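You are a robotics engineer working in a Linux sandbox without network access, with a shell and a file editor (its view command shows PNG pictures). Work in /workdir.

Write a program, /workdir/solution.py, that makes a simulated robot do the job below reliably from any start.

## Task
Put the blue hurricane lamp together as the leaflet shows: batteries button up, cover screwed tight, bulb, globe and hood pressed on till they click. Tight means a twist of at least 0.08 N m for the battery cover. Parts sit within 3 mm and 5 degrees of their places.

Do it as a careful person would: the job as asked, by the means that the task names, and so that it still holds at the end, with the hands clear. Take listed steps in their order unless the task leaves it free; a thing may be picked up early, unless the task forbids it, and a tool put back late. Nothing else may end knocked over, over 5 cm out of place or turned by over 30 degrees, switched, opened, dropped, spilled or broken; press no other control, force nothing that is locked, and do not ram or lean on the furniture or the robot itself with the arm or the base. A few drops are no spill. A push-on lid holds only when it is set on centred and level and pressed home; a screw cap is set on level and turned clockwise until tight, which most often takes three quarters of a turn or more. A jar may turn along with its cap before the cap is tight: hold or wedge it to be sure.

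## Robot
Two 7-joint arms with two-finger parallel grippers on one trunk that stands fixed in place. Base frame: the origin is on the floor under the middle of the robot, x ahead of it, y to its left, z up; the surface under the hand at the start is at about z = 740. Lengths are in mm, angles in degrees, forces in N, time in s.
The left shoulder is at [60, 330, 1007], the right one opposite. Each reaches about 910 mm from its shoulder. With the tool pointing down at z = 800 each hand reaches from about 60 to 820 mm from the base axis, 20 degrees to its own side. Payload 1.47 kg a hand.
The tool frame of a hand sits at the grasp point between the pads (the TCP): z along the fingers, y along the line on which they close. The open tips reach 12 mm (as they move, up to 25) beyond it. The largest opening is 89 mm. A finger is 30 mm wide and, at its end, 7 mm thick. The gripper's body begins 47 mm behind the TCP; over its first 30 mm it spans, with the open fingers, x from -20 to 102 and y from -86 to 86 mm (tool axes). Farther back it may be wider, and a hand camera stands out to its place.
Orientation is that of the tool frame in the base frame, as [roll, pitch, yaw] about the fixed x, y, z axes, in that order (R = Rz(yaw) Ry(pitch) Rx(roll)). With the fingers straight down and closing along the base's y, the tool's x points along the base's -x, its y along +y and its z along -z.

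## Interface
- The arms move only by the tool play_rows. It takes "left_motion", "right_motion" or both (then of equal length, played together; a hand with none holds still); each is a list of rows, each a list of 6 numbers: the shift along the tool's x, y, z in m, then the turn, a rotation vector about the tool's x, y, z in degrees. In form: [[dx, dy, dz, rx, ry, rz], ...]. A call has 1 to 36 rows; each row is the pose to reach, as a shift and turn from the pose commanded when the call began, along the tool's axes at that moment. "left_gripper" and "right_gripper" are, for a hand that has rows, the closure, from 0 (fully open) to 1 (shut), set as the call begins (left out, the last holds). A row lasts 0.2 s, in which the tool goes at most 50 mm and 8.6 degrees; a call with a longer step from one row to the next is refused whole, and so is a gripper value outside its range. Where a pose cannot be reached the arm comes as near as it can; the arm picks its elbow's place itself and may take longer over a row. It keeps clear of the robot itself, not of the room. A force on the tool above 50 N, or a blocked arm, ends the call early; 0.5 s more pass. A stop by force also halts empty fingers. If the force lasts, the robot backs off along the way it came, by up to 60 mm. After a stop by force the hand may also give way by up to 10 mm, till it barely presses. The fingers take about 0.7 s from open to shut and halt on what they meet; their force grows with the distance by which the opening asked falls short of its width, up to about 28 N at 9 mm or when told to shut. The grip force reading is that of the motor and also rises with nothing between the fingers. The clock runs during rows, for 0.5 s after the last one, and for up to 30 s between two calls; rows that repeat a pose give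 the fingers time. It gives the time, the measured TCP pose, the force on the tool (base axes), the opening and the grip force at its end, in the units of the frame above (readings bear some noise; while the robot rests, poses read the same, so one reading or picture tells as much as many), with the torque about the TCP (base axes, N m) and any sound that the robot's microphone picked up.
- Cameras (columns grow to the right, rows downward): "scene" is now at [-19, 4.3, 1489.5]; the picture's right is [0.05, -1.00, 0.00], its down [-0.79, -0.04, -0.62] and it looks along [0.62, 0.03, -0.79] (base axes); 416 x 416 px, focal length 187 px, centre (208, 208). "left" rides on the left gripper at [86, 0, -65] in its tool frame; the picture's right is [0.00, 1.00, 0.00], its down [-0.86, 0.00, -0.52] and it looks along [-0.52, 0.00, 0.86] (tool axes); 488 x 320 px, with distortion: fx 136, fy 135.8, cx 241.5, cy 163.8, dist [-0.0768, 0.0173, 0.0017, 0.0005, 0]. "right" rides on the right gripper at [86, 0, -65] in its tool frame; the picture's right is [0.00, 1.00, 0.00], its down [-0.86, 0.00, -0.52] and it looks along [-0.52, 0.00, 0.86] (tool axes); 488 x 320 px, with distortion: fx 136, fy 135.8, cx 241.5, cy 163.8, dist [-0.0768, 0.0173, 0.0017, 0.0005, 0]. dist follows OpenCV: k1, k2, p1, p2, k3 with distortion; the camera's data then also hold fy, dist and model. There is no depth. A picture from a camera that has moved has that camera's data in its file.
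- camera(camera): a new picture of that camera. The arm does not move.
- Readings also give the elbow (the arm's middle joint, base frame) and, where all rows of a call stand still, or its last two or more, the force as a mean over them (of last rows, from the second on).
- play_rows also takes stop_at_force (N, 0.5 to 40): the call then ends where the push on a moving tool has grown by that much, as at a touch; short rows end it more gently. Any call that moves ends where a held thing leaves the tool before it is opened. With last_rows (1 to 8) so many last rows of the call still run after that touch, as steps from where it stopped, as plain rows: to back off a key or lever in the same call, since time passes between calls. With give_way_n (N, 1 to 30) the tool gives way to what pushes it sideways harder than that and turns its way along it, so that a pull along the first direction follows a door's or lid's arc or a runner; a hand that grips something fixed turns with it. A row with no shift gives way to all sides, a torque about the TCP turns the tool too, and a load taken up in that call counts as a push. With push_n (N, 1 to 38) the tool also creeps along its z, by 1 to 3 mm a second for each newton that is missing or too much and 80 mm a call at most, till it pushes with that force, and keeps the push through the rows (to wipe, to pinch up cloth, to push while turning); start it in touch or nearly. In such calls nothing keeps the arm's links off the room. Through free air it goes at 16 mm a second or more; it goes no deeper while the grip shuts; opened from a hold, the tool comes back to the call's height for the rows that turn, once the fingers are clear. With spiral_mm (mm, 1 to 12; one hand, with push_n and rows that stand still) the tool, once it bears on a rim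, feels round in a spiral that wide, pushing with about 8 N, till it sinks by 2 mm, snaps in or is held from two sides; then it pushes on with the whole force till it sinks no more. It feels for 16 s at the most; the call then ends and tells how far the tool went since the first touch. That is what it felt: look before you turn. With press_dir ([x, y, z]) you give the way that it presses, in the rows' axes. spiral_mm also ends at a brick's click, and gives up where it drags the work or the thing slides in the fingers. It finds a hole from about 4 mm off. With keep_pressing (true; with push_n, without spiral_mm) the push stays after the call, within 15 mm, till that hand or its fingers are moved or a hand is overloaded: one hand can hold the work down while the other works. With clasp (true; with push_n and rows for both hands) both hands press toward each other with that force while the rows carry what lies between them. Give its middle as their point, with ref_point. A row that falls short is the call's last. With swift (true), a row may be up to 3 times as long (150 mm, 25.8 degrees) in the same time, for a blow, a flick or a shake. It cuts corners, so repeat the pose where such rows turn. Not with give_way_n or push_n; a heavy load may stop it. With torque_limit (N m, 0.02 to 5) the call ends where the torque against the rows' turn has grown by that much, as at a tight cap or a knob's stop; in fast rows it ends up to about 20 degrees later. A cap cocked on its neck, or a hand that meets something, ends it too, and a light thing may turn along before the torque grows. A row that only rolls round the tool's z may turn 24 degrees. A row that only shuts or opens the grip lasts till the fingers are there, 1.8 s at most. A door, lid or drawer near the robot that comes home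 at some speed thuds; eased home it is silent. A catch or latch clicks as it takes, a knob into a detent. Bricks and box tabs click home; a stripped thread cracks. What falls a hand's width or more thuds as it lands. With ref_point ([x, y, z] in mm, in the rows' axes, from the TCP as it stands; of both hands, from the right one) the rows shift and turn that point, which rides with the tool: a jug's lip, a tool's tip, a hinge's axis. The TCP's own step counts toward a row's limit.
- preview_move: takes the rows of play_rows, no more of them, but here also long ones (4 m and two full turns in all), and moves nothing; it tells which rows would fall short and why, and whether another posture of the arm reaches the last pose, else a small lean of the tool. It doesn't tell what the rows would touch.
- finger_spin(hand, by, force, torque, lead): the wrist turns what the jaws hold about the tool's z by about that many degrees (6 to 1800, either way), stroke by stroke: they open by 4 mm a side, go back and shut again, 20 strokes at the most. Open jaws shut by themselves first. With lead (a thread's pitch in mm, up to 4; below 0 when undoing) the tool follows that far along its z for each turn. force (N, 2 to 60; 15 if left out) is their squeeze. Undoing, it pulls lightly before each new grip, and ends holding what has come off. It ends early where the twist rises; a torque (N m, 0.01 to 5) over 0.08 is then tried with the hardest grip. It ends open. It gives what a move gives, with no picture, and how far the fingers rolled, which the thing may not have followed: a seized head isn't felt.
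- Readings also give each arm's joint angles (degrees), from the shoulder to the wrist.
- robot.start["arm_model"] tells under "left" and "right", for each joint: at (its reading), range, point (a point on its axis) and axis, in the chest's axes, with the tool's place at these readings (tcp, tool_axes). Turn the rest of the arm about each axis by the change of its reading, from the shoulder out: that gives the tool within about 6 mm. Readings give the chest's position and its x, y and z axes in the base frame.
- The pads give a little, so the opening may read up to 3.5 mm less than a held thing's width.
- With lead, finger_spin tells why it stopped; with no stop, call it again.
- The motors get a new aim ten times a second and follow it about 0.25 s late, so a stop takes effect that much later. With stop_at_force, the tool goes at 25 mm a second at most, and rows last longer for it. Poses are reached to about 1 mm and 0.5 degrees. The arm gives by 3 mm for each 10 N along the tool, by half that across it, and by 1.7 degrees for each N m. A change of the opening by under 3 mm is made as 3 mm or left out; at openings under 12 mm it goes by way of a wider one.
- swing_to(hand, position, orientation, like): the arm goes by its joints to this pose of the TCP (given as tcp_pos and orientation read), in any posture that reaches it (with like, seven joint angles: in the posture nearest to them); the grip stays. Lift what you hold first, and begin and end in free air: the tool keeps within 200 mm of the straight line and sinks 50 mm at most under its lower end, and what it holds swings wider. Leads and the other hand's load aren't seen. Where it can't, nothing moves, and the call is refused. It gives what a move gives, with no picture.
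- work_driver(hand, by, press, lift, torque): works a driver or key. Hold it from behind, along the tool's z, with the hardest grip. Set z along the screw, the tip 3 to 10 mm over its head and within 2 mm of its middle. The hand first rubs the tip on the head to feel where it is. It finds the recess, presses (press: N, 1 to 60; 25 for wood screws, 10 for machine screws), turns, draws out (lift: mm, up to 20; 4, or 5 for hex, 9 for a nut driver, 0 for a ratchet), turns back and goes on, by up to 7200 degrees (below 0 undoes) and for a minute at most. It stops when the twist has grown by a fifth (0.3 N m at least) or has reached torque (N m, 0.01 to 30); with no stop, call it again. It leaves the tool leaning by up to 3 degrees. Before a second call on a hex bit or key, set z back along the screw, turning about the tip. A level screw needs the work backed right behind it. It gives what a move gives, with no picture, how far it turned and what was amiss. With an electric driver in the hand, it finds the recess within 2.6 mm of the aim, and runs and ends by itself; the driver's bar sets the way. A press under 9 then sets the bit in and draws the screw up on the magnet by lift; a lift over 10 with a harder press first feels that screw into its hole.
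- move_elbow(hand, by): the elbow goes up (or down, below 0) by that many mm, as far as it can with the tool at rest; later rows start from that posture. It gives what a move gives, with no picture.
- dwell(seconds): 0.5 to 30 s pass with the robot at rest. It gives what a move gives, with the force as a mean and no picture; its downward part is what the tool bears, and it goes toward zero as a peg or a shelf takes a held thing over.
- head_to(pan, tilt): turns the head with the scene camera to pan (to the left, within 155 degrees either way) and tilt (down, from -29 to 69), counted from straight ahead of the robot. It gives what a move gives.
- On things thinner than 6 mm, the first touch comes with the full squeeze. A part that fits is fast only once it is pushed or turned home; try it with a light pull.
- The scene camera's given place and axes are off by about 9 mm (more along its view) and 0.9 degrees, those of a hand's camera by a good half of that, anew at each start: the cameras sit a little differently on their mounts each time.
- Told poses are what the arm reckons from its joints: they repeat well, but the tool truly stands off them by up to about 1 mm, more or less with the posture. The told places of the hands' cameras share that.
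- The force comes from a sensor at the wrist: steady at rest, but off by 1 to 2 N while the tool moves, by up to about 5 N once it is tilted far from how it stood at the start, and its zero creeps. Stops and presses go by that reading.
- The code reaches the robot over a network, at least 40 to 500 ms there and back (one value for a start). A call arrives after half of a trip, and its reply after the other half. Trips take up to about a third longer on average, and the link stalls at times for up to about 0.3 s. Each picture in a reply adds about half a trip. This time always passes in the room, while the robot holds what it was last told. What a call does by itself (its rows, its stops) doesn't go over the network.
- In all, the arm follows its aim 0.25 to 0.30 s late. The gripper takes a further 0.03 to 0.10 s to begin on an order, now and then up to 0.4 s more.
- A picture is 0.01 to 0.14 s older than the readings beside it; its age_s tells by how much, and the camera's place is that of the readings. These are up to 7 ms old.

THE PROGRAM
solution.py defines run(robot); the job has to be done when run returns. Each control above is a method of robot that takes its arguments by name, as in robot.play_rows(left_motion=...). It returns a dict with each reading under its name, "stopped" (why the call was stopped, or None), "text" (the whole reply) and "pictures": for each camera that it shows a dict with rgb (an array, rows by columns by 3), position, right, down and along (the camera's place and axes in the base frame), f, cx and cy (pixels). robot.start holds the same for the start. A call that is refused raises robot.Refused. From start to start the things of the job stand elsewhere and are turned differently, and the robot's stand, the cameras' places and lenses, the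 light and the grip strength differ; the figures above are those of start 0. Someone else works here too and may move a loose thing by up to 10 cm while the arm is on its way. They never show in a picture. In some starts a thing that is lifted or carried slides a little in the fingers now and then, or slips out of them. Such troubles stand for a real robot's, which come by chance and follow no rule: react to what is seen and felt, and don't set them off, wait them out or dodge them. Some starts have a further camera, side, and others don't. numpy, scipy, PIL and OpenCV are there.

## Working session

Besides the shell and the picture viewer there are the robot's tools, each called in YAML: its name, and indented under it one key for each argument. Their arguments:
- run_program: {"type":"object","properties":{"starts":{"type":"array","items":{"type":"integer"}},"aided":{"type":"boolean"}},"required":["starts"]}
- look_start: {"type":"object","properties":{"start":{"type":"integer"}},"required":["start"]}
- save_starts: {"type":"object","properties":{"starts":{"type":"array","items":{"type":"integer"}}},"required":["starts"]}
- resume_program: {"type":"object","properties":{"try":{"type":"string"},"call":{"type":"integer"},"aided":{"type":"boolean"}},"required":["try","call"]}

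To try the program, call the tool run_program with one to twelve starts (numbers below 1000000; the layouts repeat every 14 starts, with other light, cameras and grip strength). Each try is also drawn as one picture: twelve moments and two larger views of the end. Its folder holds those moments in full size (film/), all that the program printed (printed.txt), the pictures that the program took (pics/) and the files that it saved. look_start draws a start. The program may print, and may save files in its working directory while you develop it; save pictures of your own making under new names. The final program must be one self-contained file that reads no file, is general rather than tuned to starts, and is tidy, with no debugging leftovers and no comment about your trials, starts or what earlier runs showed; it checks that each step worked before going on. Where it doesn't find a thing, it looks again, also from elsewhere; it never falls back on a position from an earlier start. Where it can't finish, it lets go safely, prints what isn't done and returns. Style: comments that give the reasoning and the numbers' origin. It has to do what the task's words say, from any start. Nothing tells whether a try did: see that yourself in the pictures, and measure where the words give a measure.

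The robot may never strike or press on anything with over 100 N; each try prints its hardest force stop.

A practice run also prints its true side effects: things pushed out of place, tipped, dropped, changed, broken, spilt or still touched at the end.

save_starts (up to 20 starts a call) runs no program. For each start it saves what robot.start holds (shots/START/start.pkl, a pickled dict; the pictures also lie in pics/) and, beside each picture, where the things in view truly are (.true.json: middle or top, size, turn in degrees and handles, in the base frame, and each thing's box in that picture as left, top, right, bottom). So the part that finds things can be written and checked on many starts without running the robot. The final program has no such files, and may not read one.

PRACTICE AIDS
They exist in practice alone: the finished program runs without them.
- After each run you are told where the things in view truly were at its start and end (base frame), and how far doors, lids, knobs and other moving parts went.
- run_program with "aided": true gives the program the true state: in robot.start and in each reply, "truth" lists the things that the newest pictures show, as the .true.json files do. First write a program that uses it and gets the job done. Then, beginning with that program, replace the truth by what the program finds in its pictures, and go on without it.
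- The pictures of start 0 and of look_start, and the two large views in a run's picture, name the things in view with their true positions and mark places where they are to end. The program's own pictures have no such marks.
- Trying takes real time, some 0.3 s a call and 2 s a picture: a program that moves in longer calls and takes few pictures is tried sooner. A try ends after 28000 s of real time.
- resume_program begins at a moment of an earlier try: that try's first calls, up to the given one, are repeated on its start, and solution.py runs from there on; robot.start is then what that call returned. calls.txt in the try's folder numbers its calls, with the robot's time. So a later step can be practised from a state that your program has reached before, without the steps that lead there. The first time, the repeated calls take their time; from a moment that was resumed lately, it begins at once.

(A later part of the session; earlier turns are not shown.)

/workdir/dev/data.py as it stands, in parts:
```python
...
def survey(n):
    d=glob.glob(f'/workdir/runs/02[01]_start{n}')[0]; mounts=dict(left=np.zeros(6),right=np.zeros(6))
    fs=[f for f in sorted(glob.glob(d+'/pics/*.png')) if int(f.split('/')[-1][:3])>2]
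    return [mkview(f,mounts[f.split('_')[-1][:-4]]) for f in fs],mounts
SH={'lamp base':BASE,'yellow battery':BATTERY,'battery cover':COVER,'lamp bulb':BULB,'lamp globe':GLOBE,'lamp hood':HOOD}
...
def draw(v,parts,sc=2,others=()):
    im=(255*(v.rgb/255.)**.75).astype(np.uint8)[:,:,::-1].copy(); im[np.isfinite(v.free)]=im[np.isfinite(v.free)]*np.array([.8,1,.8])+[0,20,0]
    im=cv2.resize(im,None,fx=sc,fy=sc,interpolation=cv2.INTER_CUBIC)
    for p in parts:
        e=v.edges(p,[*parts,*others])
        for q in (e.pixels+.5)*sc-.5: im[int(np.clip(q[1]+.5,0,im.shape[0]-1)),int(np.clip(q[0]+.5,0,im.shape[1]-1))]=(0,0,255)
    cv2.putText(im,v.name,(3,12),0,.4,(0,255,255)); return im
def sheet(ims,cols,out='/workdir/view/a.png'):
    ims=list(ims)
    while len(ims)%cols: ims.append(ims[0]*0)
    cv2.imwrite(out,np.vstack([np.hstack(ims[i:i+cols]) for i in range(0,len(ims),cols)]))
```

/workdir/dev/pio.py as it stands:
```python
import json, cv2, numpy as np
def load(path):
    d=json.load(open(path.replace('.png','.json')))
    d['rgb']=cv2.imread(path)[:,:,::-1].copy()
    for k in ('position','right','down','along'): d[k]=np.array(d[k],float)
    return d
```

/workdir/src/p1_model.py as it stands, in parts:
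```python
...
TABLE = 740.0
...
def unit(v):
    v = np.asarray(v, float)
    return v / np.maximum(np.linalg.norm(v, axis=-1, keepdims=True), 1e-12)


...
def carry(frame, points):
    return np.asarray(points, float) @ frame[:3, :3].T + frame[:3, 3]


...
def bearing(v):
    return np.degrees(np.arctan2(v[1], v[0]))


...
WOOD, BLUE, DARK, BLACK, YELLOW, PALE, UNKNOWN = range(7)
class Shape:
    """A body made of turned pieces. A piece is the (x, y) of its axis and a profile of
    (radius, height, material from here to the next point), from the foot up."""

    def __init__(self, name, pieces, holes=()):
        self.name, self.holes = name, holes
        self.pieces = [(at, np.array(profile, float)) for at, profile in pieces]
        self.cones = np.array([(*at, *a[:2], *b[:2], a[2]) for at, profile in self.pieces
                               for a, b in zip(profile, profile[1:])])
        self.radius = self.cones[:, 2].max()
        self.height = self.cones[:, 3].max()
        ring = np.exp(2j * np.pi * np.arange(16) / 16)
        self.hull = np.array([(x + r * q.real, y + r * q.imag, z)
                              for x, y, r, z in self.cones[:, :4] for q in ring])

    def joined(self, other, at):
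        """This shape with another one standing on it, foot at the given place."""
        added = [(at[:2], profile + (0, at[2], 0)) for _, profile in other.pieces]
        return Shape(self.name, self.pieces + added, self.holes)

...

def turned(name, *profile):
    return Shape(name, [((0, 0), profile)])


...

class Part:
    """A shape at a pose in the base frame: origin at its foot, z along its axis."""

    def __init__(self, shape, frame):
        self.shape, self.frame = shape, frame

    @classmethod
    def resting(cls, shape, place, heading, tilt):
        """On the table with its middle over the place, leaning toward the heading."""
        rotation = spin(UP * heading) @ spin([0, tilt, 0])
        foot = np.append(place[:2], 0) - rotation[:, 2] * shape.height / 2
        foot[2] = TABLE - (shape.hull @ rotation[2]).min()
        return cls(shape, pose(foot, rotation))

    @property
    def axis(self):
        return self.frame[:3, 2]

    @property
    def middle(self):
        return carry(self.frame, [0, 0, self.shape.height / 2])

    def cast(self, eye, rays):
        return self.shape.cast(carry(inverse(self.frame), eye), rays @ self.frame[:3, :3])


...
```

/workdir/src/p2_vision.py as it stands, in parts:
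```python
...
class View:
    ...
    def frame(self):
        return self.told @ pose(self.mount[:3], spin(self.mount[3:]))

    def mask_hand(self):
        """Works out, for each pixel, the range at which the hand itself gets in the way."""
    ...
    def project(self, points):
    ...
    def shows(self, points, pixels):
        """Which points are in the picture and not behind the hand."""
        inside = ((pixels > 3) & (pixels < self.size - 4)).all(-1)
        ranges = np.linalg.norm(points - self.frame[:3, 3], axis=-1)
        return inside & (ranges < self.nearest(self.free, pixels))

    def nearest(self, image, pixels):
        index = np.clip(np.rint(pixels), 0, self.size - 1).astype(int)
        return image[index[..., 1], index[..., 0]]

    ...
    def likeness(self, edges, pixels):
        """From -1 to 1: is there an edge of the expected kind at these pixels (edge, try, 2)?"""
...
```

View /workdir/view/a.png

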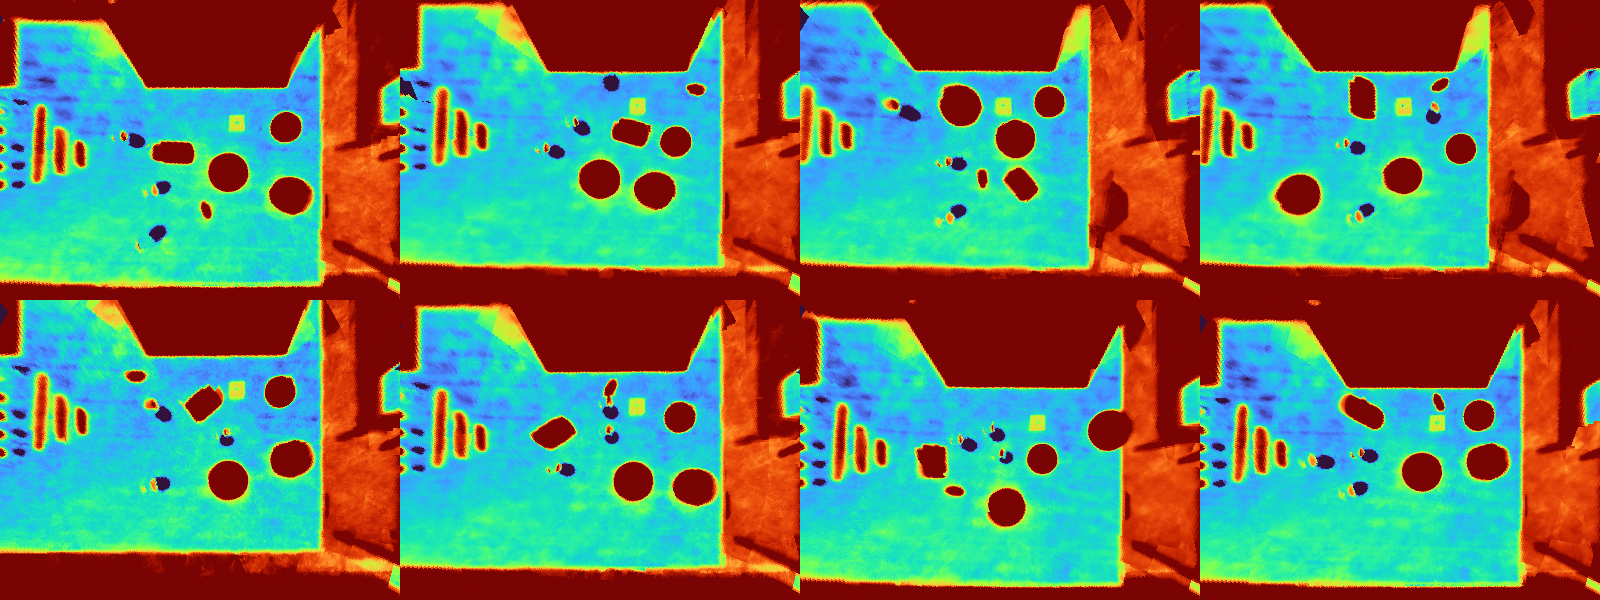

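```bash
cd /workdir
cat > src/p3_search.py <<'EOF'


# ------------------------------------------------------------------------------ searching

# The table as a grid of cells, as far as the arms can reach.
CELL = 4.0
CORNER = np.array([150.0, -450.0])
CELLS = np.moveaxis(np.mgrid[:225, :300], 0, -1) * CELL + CORNER
# A part that is there scores an agreement of 0.6 to 0.9, a look-alike under 0.45.
BORNE_OUT = 0.5
SHIFTS = np.moveaxis(np.mgrid[-15:16:2.5, -15:16:2.5, :1], 0, -1)[:, :, 0]


def cell_of(points):
    """The index into the grid of the cell under each point."""
    index = np.rint((points[..., :2] - CORNER) / CELL).astype(int)
    return tuple(np.moveaxis(np.clip(index, 0, np.array(CELLS.shape[:2]) - 1), -1, 0))


def tones_at(views, places, height, known=()):
    """Each view's tone at this height over the places; NaN where it has no fair sight of them."""
    points = np.insert(places, 2, TABLE + height, axis=-1)
    tones = []
    for view in views:
        pixels, eye = view.project(points), view.frame[:3, 3]
        covered = np.zeros(view.size[::-1], np.uint8)
        for part in known:
            corners = view.project(carry(part.frame, part.shape.hull)).astype(np.int32)
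            cv2.fillConvexPoly(covered, cv2.convexHull(corners), 1)
        covered = cv2.dilate(covered, np.ones((7, 7), np.uint8))
        fair = (view.shows(points, pixels) & (view.nearest(covered, pixels) == 0)
                & (unit(points - eye)[..., 2] < -0.35))
        tones.append(np.where(fair[..., None], view.nearest(view.tone, pixels), np.nan))
    return np.array(tones)


def seeds(views, shape, height, known, area):
    """Places where the views agree on a blob of about the shape's size and colour."""
    tones = tones_at(views, CELLS, height, known)
    bright, blue, green = np.moveaxis(tones, -1, 0)
    coloured = {BLUE: (blue > 0.9) & (bright < 0.15), YELLOW: green > 0.5,
                PALE: (blue > 0.35) & (bright > -0.05)}[shape.colour]
    seen = np.isfinite(blue).sum(0) + 0.5
    solid, coloured = ((blue > 0.35) | (green > 0.5)).sum(0) / seen, coloured.sum(0) / seen

    def blur(image, radii):
        return cv2.GaussianBlur(image, (0, 0), radii * shape.radius / CELL)

    merit = (blur(solid, 0.5) - blur(solid, 1.5)) * blur(coloured, 1) * area
    peaks = (merit == ndimage.maximum_filter(merit, 7)) & (merit > 0.003)
    return CELLS[peaks][np.argsort(-merit[peaks])[:6]]


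def guesses(views, shape, known=(), area=True, slack=0):
    """Ways that the shape may rest in the views, the likeliest first. Each view may put it
    up to slack mm apart, for cameras whose mounts aren't known yet."""
    found = []
    for tilt, headings in shape.rests:
        height = Part.resting(shape, CORNER, 0, tilt).middle[2] - TABLE
        for place in seeds(views, shape, height, known, area):
            middle = np.append(place, TABLE + height)
            near = sorted((view for view in views if view.shows(middle, view.project(middle))),
                          key=lambda view: np.linalg.norm(view.frame[:3, 3] - middle))[:4]
            scores = np.zeros((len(headings), *SHIFTS.shape[:2]))
            for view, (k, heading) in itertools.product(near, enumerate(headings)):
                edges = view.edges(Part.resting(shape, place, heading, tilt))
                edges = Edges(*(field[::len(field) // 50 + 1] for field in edges))
                pixels = view.project(edges.points[:, None] + SHIFTS.reshape(-1, 3))
                score = view.likeness(edges, pixels).sum(0) / (len(edges.points) + 5) / len(near)
                scores[k] += ndimage.maximum_filter(score.reshape(SHIFTS.shape[:2]),
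                                                    1 + 2 * round(slack / 2.5))
            # Slack makes a plateau of the best score; smoothing picks the middle of it.
            scores += 0.1 * ndimage.uniform_filter(scores, (1, 5, 5))
            k, i, j = np.unravel_index(scores.argmax(), scores.shape)
            found.append((scores.max(),
                          Part.resting(shape, place + SHIFTS[i, j, :2], headings[k], tilt)))
    return [part for _, part in sorted(found, key=lambda entry: -entry[0])]


def apart(part, others):
    return all(np.linalg.norm((part.middle - other.middle)[:2])
               > 0.8 * (part.shape.radius + other.shape.radius) for other in others)


def find(views, shape, count, known, area=True):
    """Up to count parts of this shape that the views bear out, besides the known parts."""
    tried = guesses(views, shape, known, area)[:count + 3]
    for part in tried:
        fit(views, [part], known, reaches=(4, 3, 2))
    found = []
    for score, part in sorted(((agreement(views, part, known), part) for part in tried),
                              key=lambda entry: -entry[0]):
        if score > BORNE_OUT and len(found) < count and apart(part, [*known, *found]):
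            found.append(part)
    return found


def chart(views, known):
    """The height of everything but the known parts, cell by cell, and where the table is bare."""
    def foreign(places, height):
        # The lower quartile over the views ignores glare and what merely hides the place.
        blue = np.sort(tones_at(views, places, height, known)[..., 1], axis=0)
        seen = np.isfinite(blue).sum(0)
        return np.take_along_axis(blue, seen[None] // 4, 0)[0]

    blue = foreign(CELLS, 5)
    # The floor is paler than the wood by 0.3; the table's edges run along the base's axes.
    wood = blue < 0.17
    across = wood[cell_of(np.array([350, 0]))[0]:cell_of(np.array([700, 0]))[0]].mean(0) > 0.3
    table = np.outer(wood[:, across].mean(1) > 0.3, across)
    table = ndimage.binary_opening(ndimage.binary_closing(table, np.ones((1, 15))), np.ones((30, 30)))
    # Low things of wood, like a holder, stand out only against the table right round them.
    level = ndimage.median_filter(np.nan_to_num(blue), 3)
    things = table & ((level > 0.35) | (level - ndimage.grey_opening(level, 19) > 0.13))
    things = ndimage.binary_opening(things, np.ones((3, 3)))
    heights, standing = np.full(things.sum(), 20.0), np.ones(things.sum(), bool)
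    for height in range(20, 300, 20):
        standing &= ~(foreign(CELLS[things], height) < 0.35)
        heights += 20 * standing
    relief = np.zeros(things.shape)
    relief[things] = heights
    # What is this tall is the leaflet. Its face leans back by 31 degrees, taken here as 25.
    behind = np.cumsum(relief > 150, axis=0) * CELL
    relief = np.where(relief > 150, np.minimum(relief, 20 + behind / np.tan(np.radians(25))), relief)
    return TABLE + relief, table & ~things
EOF
python3 - <<'EOF'
s=open('/workdir/src/p1_model.py').read()
s=s.replace('''    (radius, height, material from here to the next point), from the foot up."""

    def __init__(self, name, pieces, holes=()):
        self.name, self.holes = name, holes
''','''    (radius, height, material from here to the next point), from the foot up. Holes are
    (x, y, radius, height) in flat faces; rests are (tilt, headings to try) on a table."""

    def __init__(self, name, colour, rests, pieces, holes=()):
        self.name, self.colour, self.rests, self.holes = name, colour, rests, holes
''')
s=s.replace("return Shape(self.name, self.pieces + added, self.holes)","return Shape(self.name, self.colour, self.rests, self.pieces + added, self.holes)")
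a=s.index('def turned('); b=s.index('class Part:')
s=s[:a]+'''def turned(name, colour, tilts, profile):
    rests = [(tilt, range(0, 360, 15) if tilt % 180 else [0]) for tilt in tilts]
    return Shape(name, colour, rests, [((0, 0), profile)])


# The parts' profiles in mm, measured in calibrated close-up pictures of them.
WELLS = [np.array([21.9 * np.cos(a), 21.9 * np.sin(a), 7.0]) for a in np.radians([0, 120, 240])]
BASE = Shape("base", BLUE, [(0, range(0, 120, 15))],
             [((0, 0), [(0, 0, BLUE), (55, 0, BLUE), (55, 11, BLUE), (48.8, 28, BLUE),
                        (42.4, 28, DARK), (42.4, 40, DARK), (0, 40, DARK)])]
             + [(well[:2], [(17, 40, BLACK), (17, 7, BLACK), (6.2, 7, PALE), (0, 7, PALE)])
                for well in WELLS],
             holes=[(*well[:2], 17, 40) for well in WELLS])
BATTERY = turned("battery", YELLOW, (0, 90, 180), [
    (0, 0, PALE), (16.4, 0, YELLOW), (16.4, 40, DARK), (16.4, 57.5, PALE), (15.5, 59.5, PALE),
    (0, 59.5, PALE)])
COVER = turned("cover", BLUE, (0,), [
    (0, 0, BLUE), (47.9, 0, BLUE), (47.1, 39, BLUE), (43, 43, BLUE), (33.8, 43, PALE),
    (33.8, 50, PALE), (30.5, 50, DARK), (30.5, 43, BLUE), (15.1, 43, DARK), (15.1, 66, DARK),
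    (6.2, 66, BLACK), (6.2, 54, BLACK), (0, 54, BLACK)])
BULB = turned("bulb", PALE, (88, 0), [
    (0, 0, PALE), (5, 0, PALE), (5, 11.5, PALE), (10.6, 11.5, PALE), (10.6, 25, PALE),
    (11.6, 35.5, PALE), (9.1, 45.5, PALE), (3.2, 50, PALE), (0, 51, PALE)])
GLOBE = turned("globe", PALE, (90, 0, 180), [
    (0, 8, PALE), (26, 8, DARK), (26, 0, DARK), (29, 0, DARK), (29, 14.4, PALE), (29, 85, PALE),
    (0, 85, PALE)])
HOOD = turned("hood", BLUE, (0,), [
    (0, 0, BLUE), (41.8, 0, BLUE), (41.8, 7, BLUE), (35.3, 12, BLUE), (28.3, 16, BLUE),
    (20.5, 20, BLUE), (14.5, 22, DARK), (14.5, 41, DARK), (16.7, 41, DARK), (16.7, 43.5, DARK),
    (8, 47, DARK), (0, 47, DARK)])


'''+s[b:]
open('/workdir/src/p1_model.py','w').write(s)
EOF
cat > dev/t6.py <<'EOF'
from data import *
import pickle
ref=pickle.load(open('/workdir/dev/ref2.pkl','rb')); NS={s.name:s for s in SH.values()}
KIT={BASE:1,COVER:1,HOOD:1,BATTERY:3,GLOBE:1,BULB:1}
ims=[]
for n in map(int,sys.argv[1:]):
    t0=time.time(); views,mounts=survey(n); views=[v for v in views if v.tool[2,3]>1000]
    R=[Part(NS[k],f) for k,f in ref[n][1]]
    def err(p):
        q=min([r for r in R if r.shape is p.shape],key=lambda r:np.linalg.norm(r.middle-p.middle))
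        return f"{np.linalg.norm(q.middle-p.middle):.0f}/{np.degrees(np.arccos(np.clip(q.axis@p.axis,-1,1))):.0f}"
    parts=[]
    for s in (BASE,COVER,HOOD): parts+=[g for g in guesses(views,s,parts,slack=5) if apart(g,parts)][:1]
    print(n,'rough',[err(p) for p in parts],end=' ')
    fit(views,parts,reaches=(10,8,8,6,6,4,4,3),mounts=list(mounts.values()))
    for v in views: v.mask_hand()
    print(*[np.abs(mounts[h]-ref[n][0][h])[:3].max().round(1) for h in mounts],f'{time.time()-t0:.0f}s')
    parts=[]
    for s,c in KIT.items():
        tried=guesses(views,s,parts)[:c+3]
        for p in tried: fit(views,[p],parts,reaches=(4,3,2))
        print('     ',s.name,[(err(p),round(float(agreement(views,p,parts)),2)) for p in tried])
        parts+=find(views,s,c,parts)
    fit(views,parts,reaches=(3,2,2),mounts=list(mounts.values()))
    print('   ',len(parts),[err(p) for p in parts],*[np.abs(mounts[h]-ref[n][0][h])[:3].max().round(1) for h in mounts],f'{time.time()-t0:.0f}s')
    rel,bare=chart(views,parts)
    f=cv2.applyColorMap(((rel-TABLE)*.85).astype(np.uint8),cv2.COLORMAP_TURBO); f[bare]=(90,90,90); ims.append(f[::-1,::-1])
sheet(ims,4,f'/workdir/view/m{sys.argv[1]}.png')
EOF
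cd dev && (OMP_NUM_THREADS=1 python3 t6.py 14 15 16 17 > /tmp/a.txt 2>&1 & OMP_NUM_THREADS=1 python3 t6.py 21 22 23 24 > /tmp/b.txt 2>&1; wait; cat /tmp/a.txt /tmp/b.txt)
```

```text
14 rough ['2/1', '5/0', '3/0'] 1.3 2.3 2s
      base [('1/0', 0.8), ('200/1', 0.32), ('723/1', 0.16), ('218/1', 0.15)]
      cover [('1/0', 0.8), ('376/0', 0.16), ('199/0', 0.17), ('586/0', 0.13)]
      hood [('1/0', 0.85), ('161/0', 0.2), ('414/0', 0.24), ('766/0', 0.19)]
      battery [('0/0', 0.77), ('0/0', 0.74), ('2/0', 0.73), ('1/180', 0.42), ('1/179', 0.42), ('15/90', 0.33)]
      globe [('1/0', 0.84), ('22/90', 0.53), ('543/115', 0.29), ('549/3', 0.31)]
      bulb [('1/2', 0.76), ('475/14', 0.49), ('417/10', 0.48), ('14/88', 0.44)]
    8 ['0/0', '1/0', '1/0', '1/0', '1/0', '1/0', '0/0', '0/2'] 1.1 0.3 12s
15 rough ['4/1', '4/0', '3/0'] 2.0 2.5 2s
      base [('1/1', 0.83), ('169/1', 0.27), ('251/1', 0.17), ('445/1', 0.1)]
      cover [('0/1', 0.82), ('160/0', 0.23), ('414/0', 0.13), ('474/0', 0.09)]
      hood [('1/0', 0.82), ('256/1', 0.22), ('435/0', 0.25), ('116/0', 0.18)]
      battery [('0/0', 0.79), ('1/0', 0.76), ('1/1', 0.59), ('1/1', 0.59), ('2/179', 0.42), ('1/180', 0.43)]
      globe [('0/1', 0.82), ('22/90', 0.36), ('298/165', 0.29), ('650/165', 0.29)]
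      bulb [('1/0', 0.8), ('721/62', 0.6), ('652/121', 0.51), ('659/56', 0.54)]
    8 ['1/1', '0/1', '0/0', '0/0', '1/0', '1/0', '0/0', '1/0'] 0.9 1.1 13s
16 rough ['7/2', '5/0', '6/0'] 2.1 1.7 2s
      base [('1/1', 0.83), ('190/1', 0.35), ('278/2', 0.14), ('281/2', 0.14)]
      cover [('0/0', 0.79), ('269/0', 0.13), ('158/1', 0.16), ('340/0', 0.1)]
      hood [('1/0', 0.84), ('136/0', 0.22), ('395/0', 0.23)]
      battery [('1/0', 0.73), ('1/1', 0.76), ('0/0', 0.72), ('1/180', 0.43), ('1/179', 0.42), ('2/180', 0.39)]
      globe [('0/0', 0.83), ('14/90', 0.37), ('463/44', 0.32), ('826/44', 0.32)]
      bulb [('1/1', 0.76), ('489/6', 0.46), ('385/80', 0.4), ('391/100', 0.4)]
    8 ['0/1', '1/0', '1/0', '0/0', '1/0', '0/0', '0/0', '1/1'] 1.4 1.0 12s
17 rough ['6/2', '3/0', '3/0'] 2.3 2.1 2s
      base [('1/2', 0.83), ('314/2', 0.26), ('590/2', 0.14), ('493/2', 0.14)]
      cover [('1/1', 0.79), ('192/1', 0.22), ('383/0', 0.14), ('392/0', 0.07)]
      hood [('1/0', 0.86), ('494/0', 0.24), ('282/0', 0.21)]
      battery [('0/1', 0.75), ('1/0', 0.74), ('1/0', 0.74), ('2/179', 0.46), ('2/180', 0.49), ('1/180', 0.46)]
      globe [('0/179', 0.72), ('160/91', 0.31), ('23/90', 0.36), ('176/90', 0.26)]
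      bulb [('0/0', 0.8), ('661/106', 0.47), ('16/88', 0.44), ('60/11', 0.4)]
    8 ['1/2', '0/1', '0/0', '0/0', '1/0', '1/0', '0/179', '0/0'] 1.5 1.0 12s
21 rough ['2/2', '2/0', '4/0'] 0.7 2.4 2s
      base [('0/1', 0.85), ('165/1', 0.34), ('761/2', 0.18), ('284/1', 0.15)]
      cover [('0/0', 0.83), ('173/0', 0.21), ('380/0', 0.12), ('402/0', 0.11)]
      hood [('1/0', 0.84), ('211/0', 0.19), ('336/0', 0.23), ('689/0', 0.18)]
      battery [('1/0', 0.78), ('1/1', 0.76), ('0/0', 0.74), ('2/179', 0.52), ('2/180', 0.44), ('5/180', 0.48)]
      globe [('1/0', 0.77), ('460/169', 0.38), ('25/91', 0.4), ('168/91', 0.29)]
      bulb [('1/2', 0.78), ('747/18', 0.54), ('680/22', 0.53), ('740/22', 0.45)]
    8 ['0/1', '0/0', '0/0', '1/0', '0/1', '1/0', '0/0', '0/1'] 0.7 0.9 12s
22 rough ['1/1', '1/0', '3/1'] 1.2 4.9 2s
      base [('1/1', 0.79), ('210/1', 0.36), ('164/1', 0.15), ('250/1', 0.12)]
      cover [('1/0', 0.78), ('193/1', 0.2), ('383/0', 0.12), ('829/0', 0.12)]
      hood [('1/0', 0.82), ('477/1', 0.2), ('215/1', 0.2), ('756/1', 0.2)]
      battery [('1/0', 0.77), ('2/0', 0.72), ('1/0', 0.72), ('2/180', 0.48), ('2/180', 0.49), ('2/180', 0.44)]
      globe [('1/1', 0.78), ('709/108', 0.31), ('699/122', 0.28), ('16/90', 0.3)]
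      bulb [('1/1', 0.8), ('736/75', 0.56), ('689/83', 0.44), ('640/118', 0.5)]
    8 ['0/1', '1/0', '1/0', '0/0', '1/0', '1/0', '0/1', '1/1'] 0.7 0.8 12s
23 rough ['3/1', '2/0', '6/0'] 1.2 4.6 2s
      base [('1/1', 0.79), ('241/1', 0.4), ('663/1', 0.17), ('268/1', 0.12)]
      cover [('1/0', 0.8), ('431/0', 0.13), ('320/0', 0.17), ('869/0', 0.11)]
      hood [('1/0', 0.84), ('139/0', 0.22), ('727/0', 0.2), ('381/0', 0.17)]
      battery [('0/0', 0.76), ('1/0', 0.76), ('1/0', 0.73), ('2/180', 0.47), ('1/180', 0.46), ('1/180', 0.46)]
      globe [('0/0', 0.79), ('473/54', 0.29), ('24/90', 0.37), ('473/8', 0.32)]
      bulb [('1/0', 0.78), ('14/88', 0.51), ('257/175', 0.39), ('257/88', 0.33)]
    8 ['0/1', '1/0', '0/0', '0/0', '1/0', '0/0', '0/0', '1/0'] 0.3 1.1 12s
24 rough ['7/1', '3/0', '4/1'] 0.9 3.3 2s
      base [('0/1', 0.8), ('224/1', 0.31), ('211/1', 0.18), ('689/1', 0.15)]
      cover [('0/0', 0.79), ('200/0', 0.19), ('387/0', 0.11), ('625/0', 0.09)]
      hood [('0/1', 0.86), ('451/1', 0.23), ('184/1', 0.19), ('406/1', 0.12)]
      battery [('0/0', 0.77), ('0/0', 0.75), ('1/0', 0.76), ('1/180', 0.45), ('1/180', 0.44), ('1/180', 0.43)]
      globe [('0/0', 0.83), ('27/90', 0.4), ('4/180', 0.37), ('508/90', 0.28)]
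      bulb [('0/2', 0.8), ('670/6', 0.57), ('562/7', 0.5), ('620/13', 0.42)]
    8 ['0/1', '0/0', '1/1', '0/0', '1/0', '1/0', '1/0', '0/1'] 0.6 0.9 12s
```

```bash
cd /workdir && cat > dev/t7.py <<'EOF'
from data import *
import pickle
ref=pickle.load(open('/workdir/dev/ref2.pkl','rb')); NS={s.name:s for s in SH.values()}
n=17; views,mounts=survey(n)
for h in mounts: mounts[h][:]=ref[n][0][h]
R=[Part(NS[k],f) for k,f in ref[n][1]]; g=[p for p in R if p.shape is GLOBE][0]
f=Part.resting(GLOBE,g.middle,bearing(g.axis)+180,90); o=[p for p in R if p is not g]; fit(views,[f],o)
print(g.axis,agreement(views,g,o),agreement(views,f,o))
hv=[v for v in views if v.tool[2,3]>1000]; print(agreement(hv,g,o),agreement(hv,f,o))
ims=[]
for v in views:
    c=v.project(g.middle)
    if v.shows(g.middle,c) and 36<c[1]:
        x,y=(c*4).astype(int)
        for P in ([],[g]): ims.append(cv2.getRectSubPix(draw(v,P,4),(240,240),(int(x),int(y))))
sheet(ims,6)
EOF
cd dev && python3 t7.py
```

```text
[-1.    0.02  0.  ] 0.6129968936975964 0.6441736427487939
0.6137786974988765 0.7180909896384631
```

View /workdir/view/a.png

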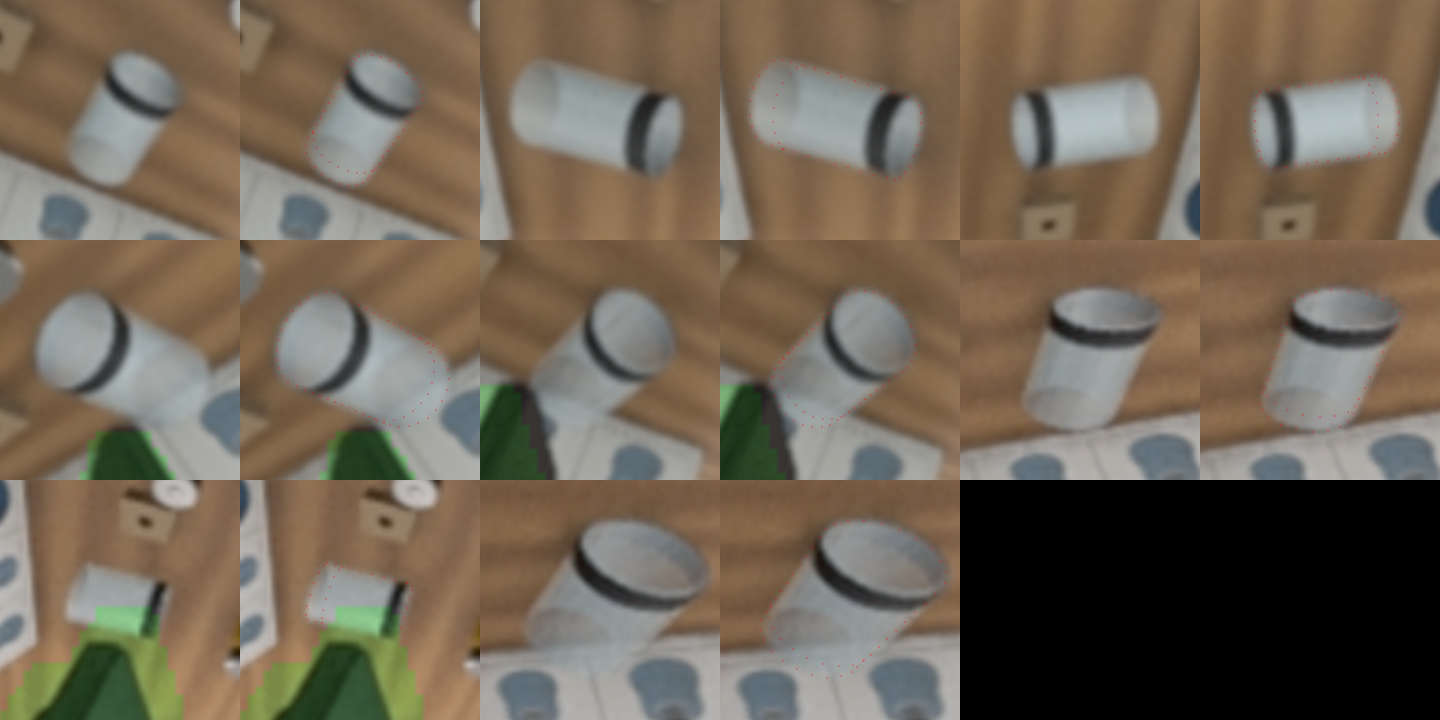

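```bash
cd /workdir && python3 - <<'EOF'
s=open('/workdir/src/p1_model.py').read()
s=s.replace('''    (0, 8, PALE), (26, 8, DARK), (26, 0, DARK), (29, 0, DARK), (29, 14.4, PALE), (29, 85, PALE),
    (0, 85, PALE)])''','''    (0, 0, PALE), (29, 0, DARK), (29, 14.4, PALE), (29, 85, PALE), (0, 85, PALE)])''')
open('/workdir/src/p1_model.py','w').write(s)
EOF
cat >> dev/t7.py <<'EOF'
for v in views: v.mask_hand()
def outline(v):
    im=cv2.resize((255*(v.rgb/255.)**.5).astype(np.uint8)[:,:,::-1],None,fx=3,fy=3,interpolation=cv2.INTER_CUBIC)
    m=cv2.resize(np.isfinite(v.free).astype(np.uint8),None,fx=3,fy=3,interpolation=cv2.INTER_NEAREST)
    cv2.drawContours(im,cv2.findContours(m,cv2.RETR_LIST,cv2.CHAIN_APPROX_NONE)[0],-1,(0,255,0),1); return im[500:]
sheet([outline(views[4]),outline(views[10])],1)
EOF
cd dev && python3 t7.py
```

```text
[-1.    0.02  0.  ] 0.6129968936975964 0.8353466361294933
0.6137786974988765 0.8598205826658816
```

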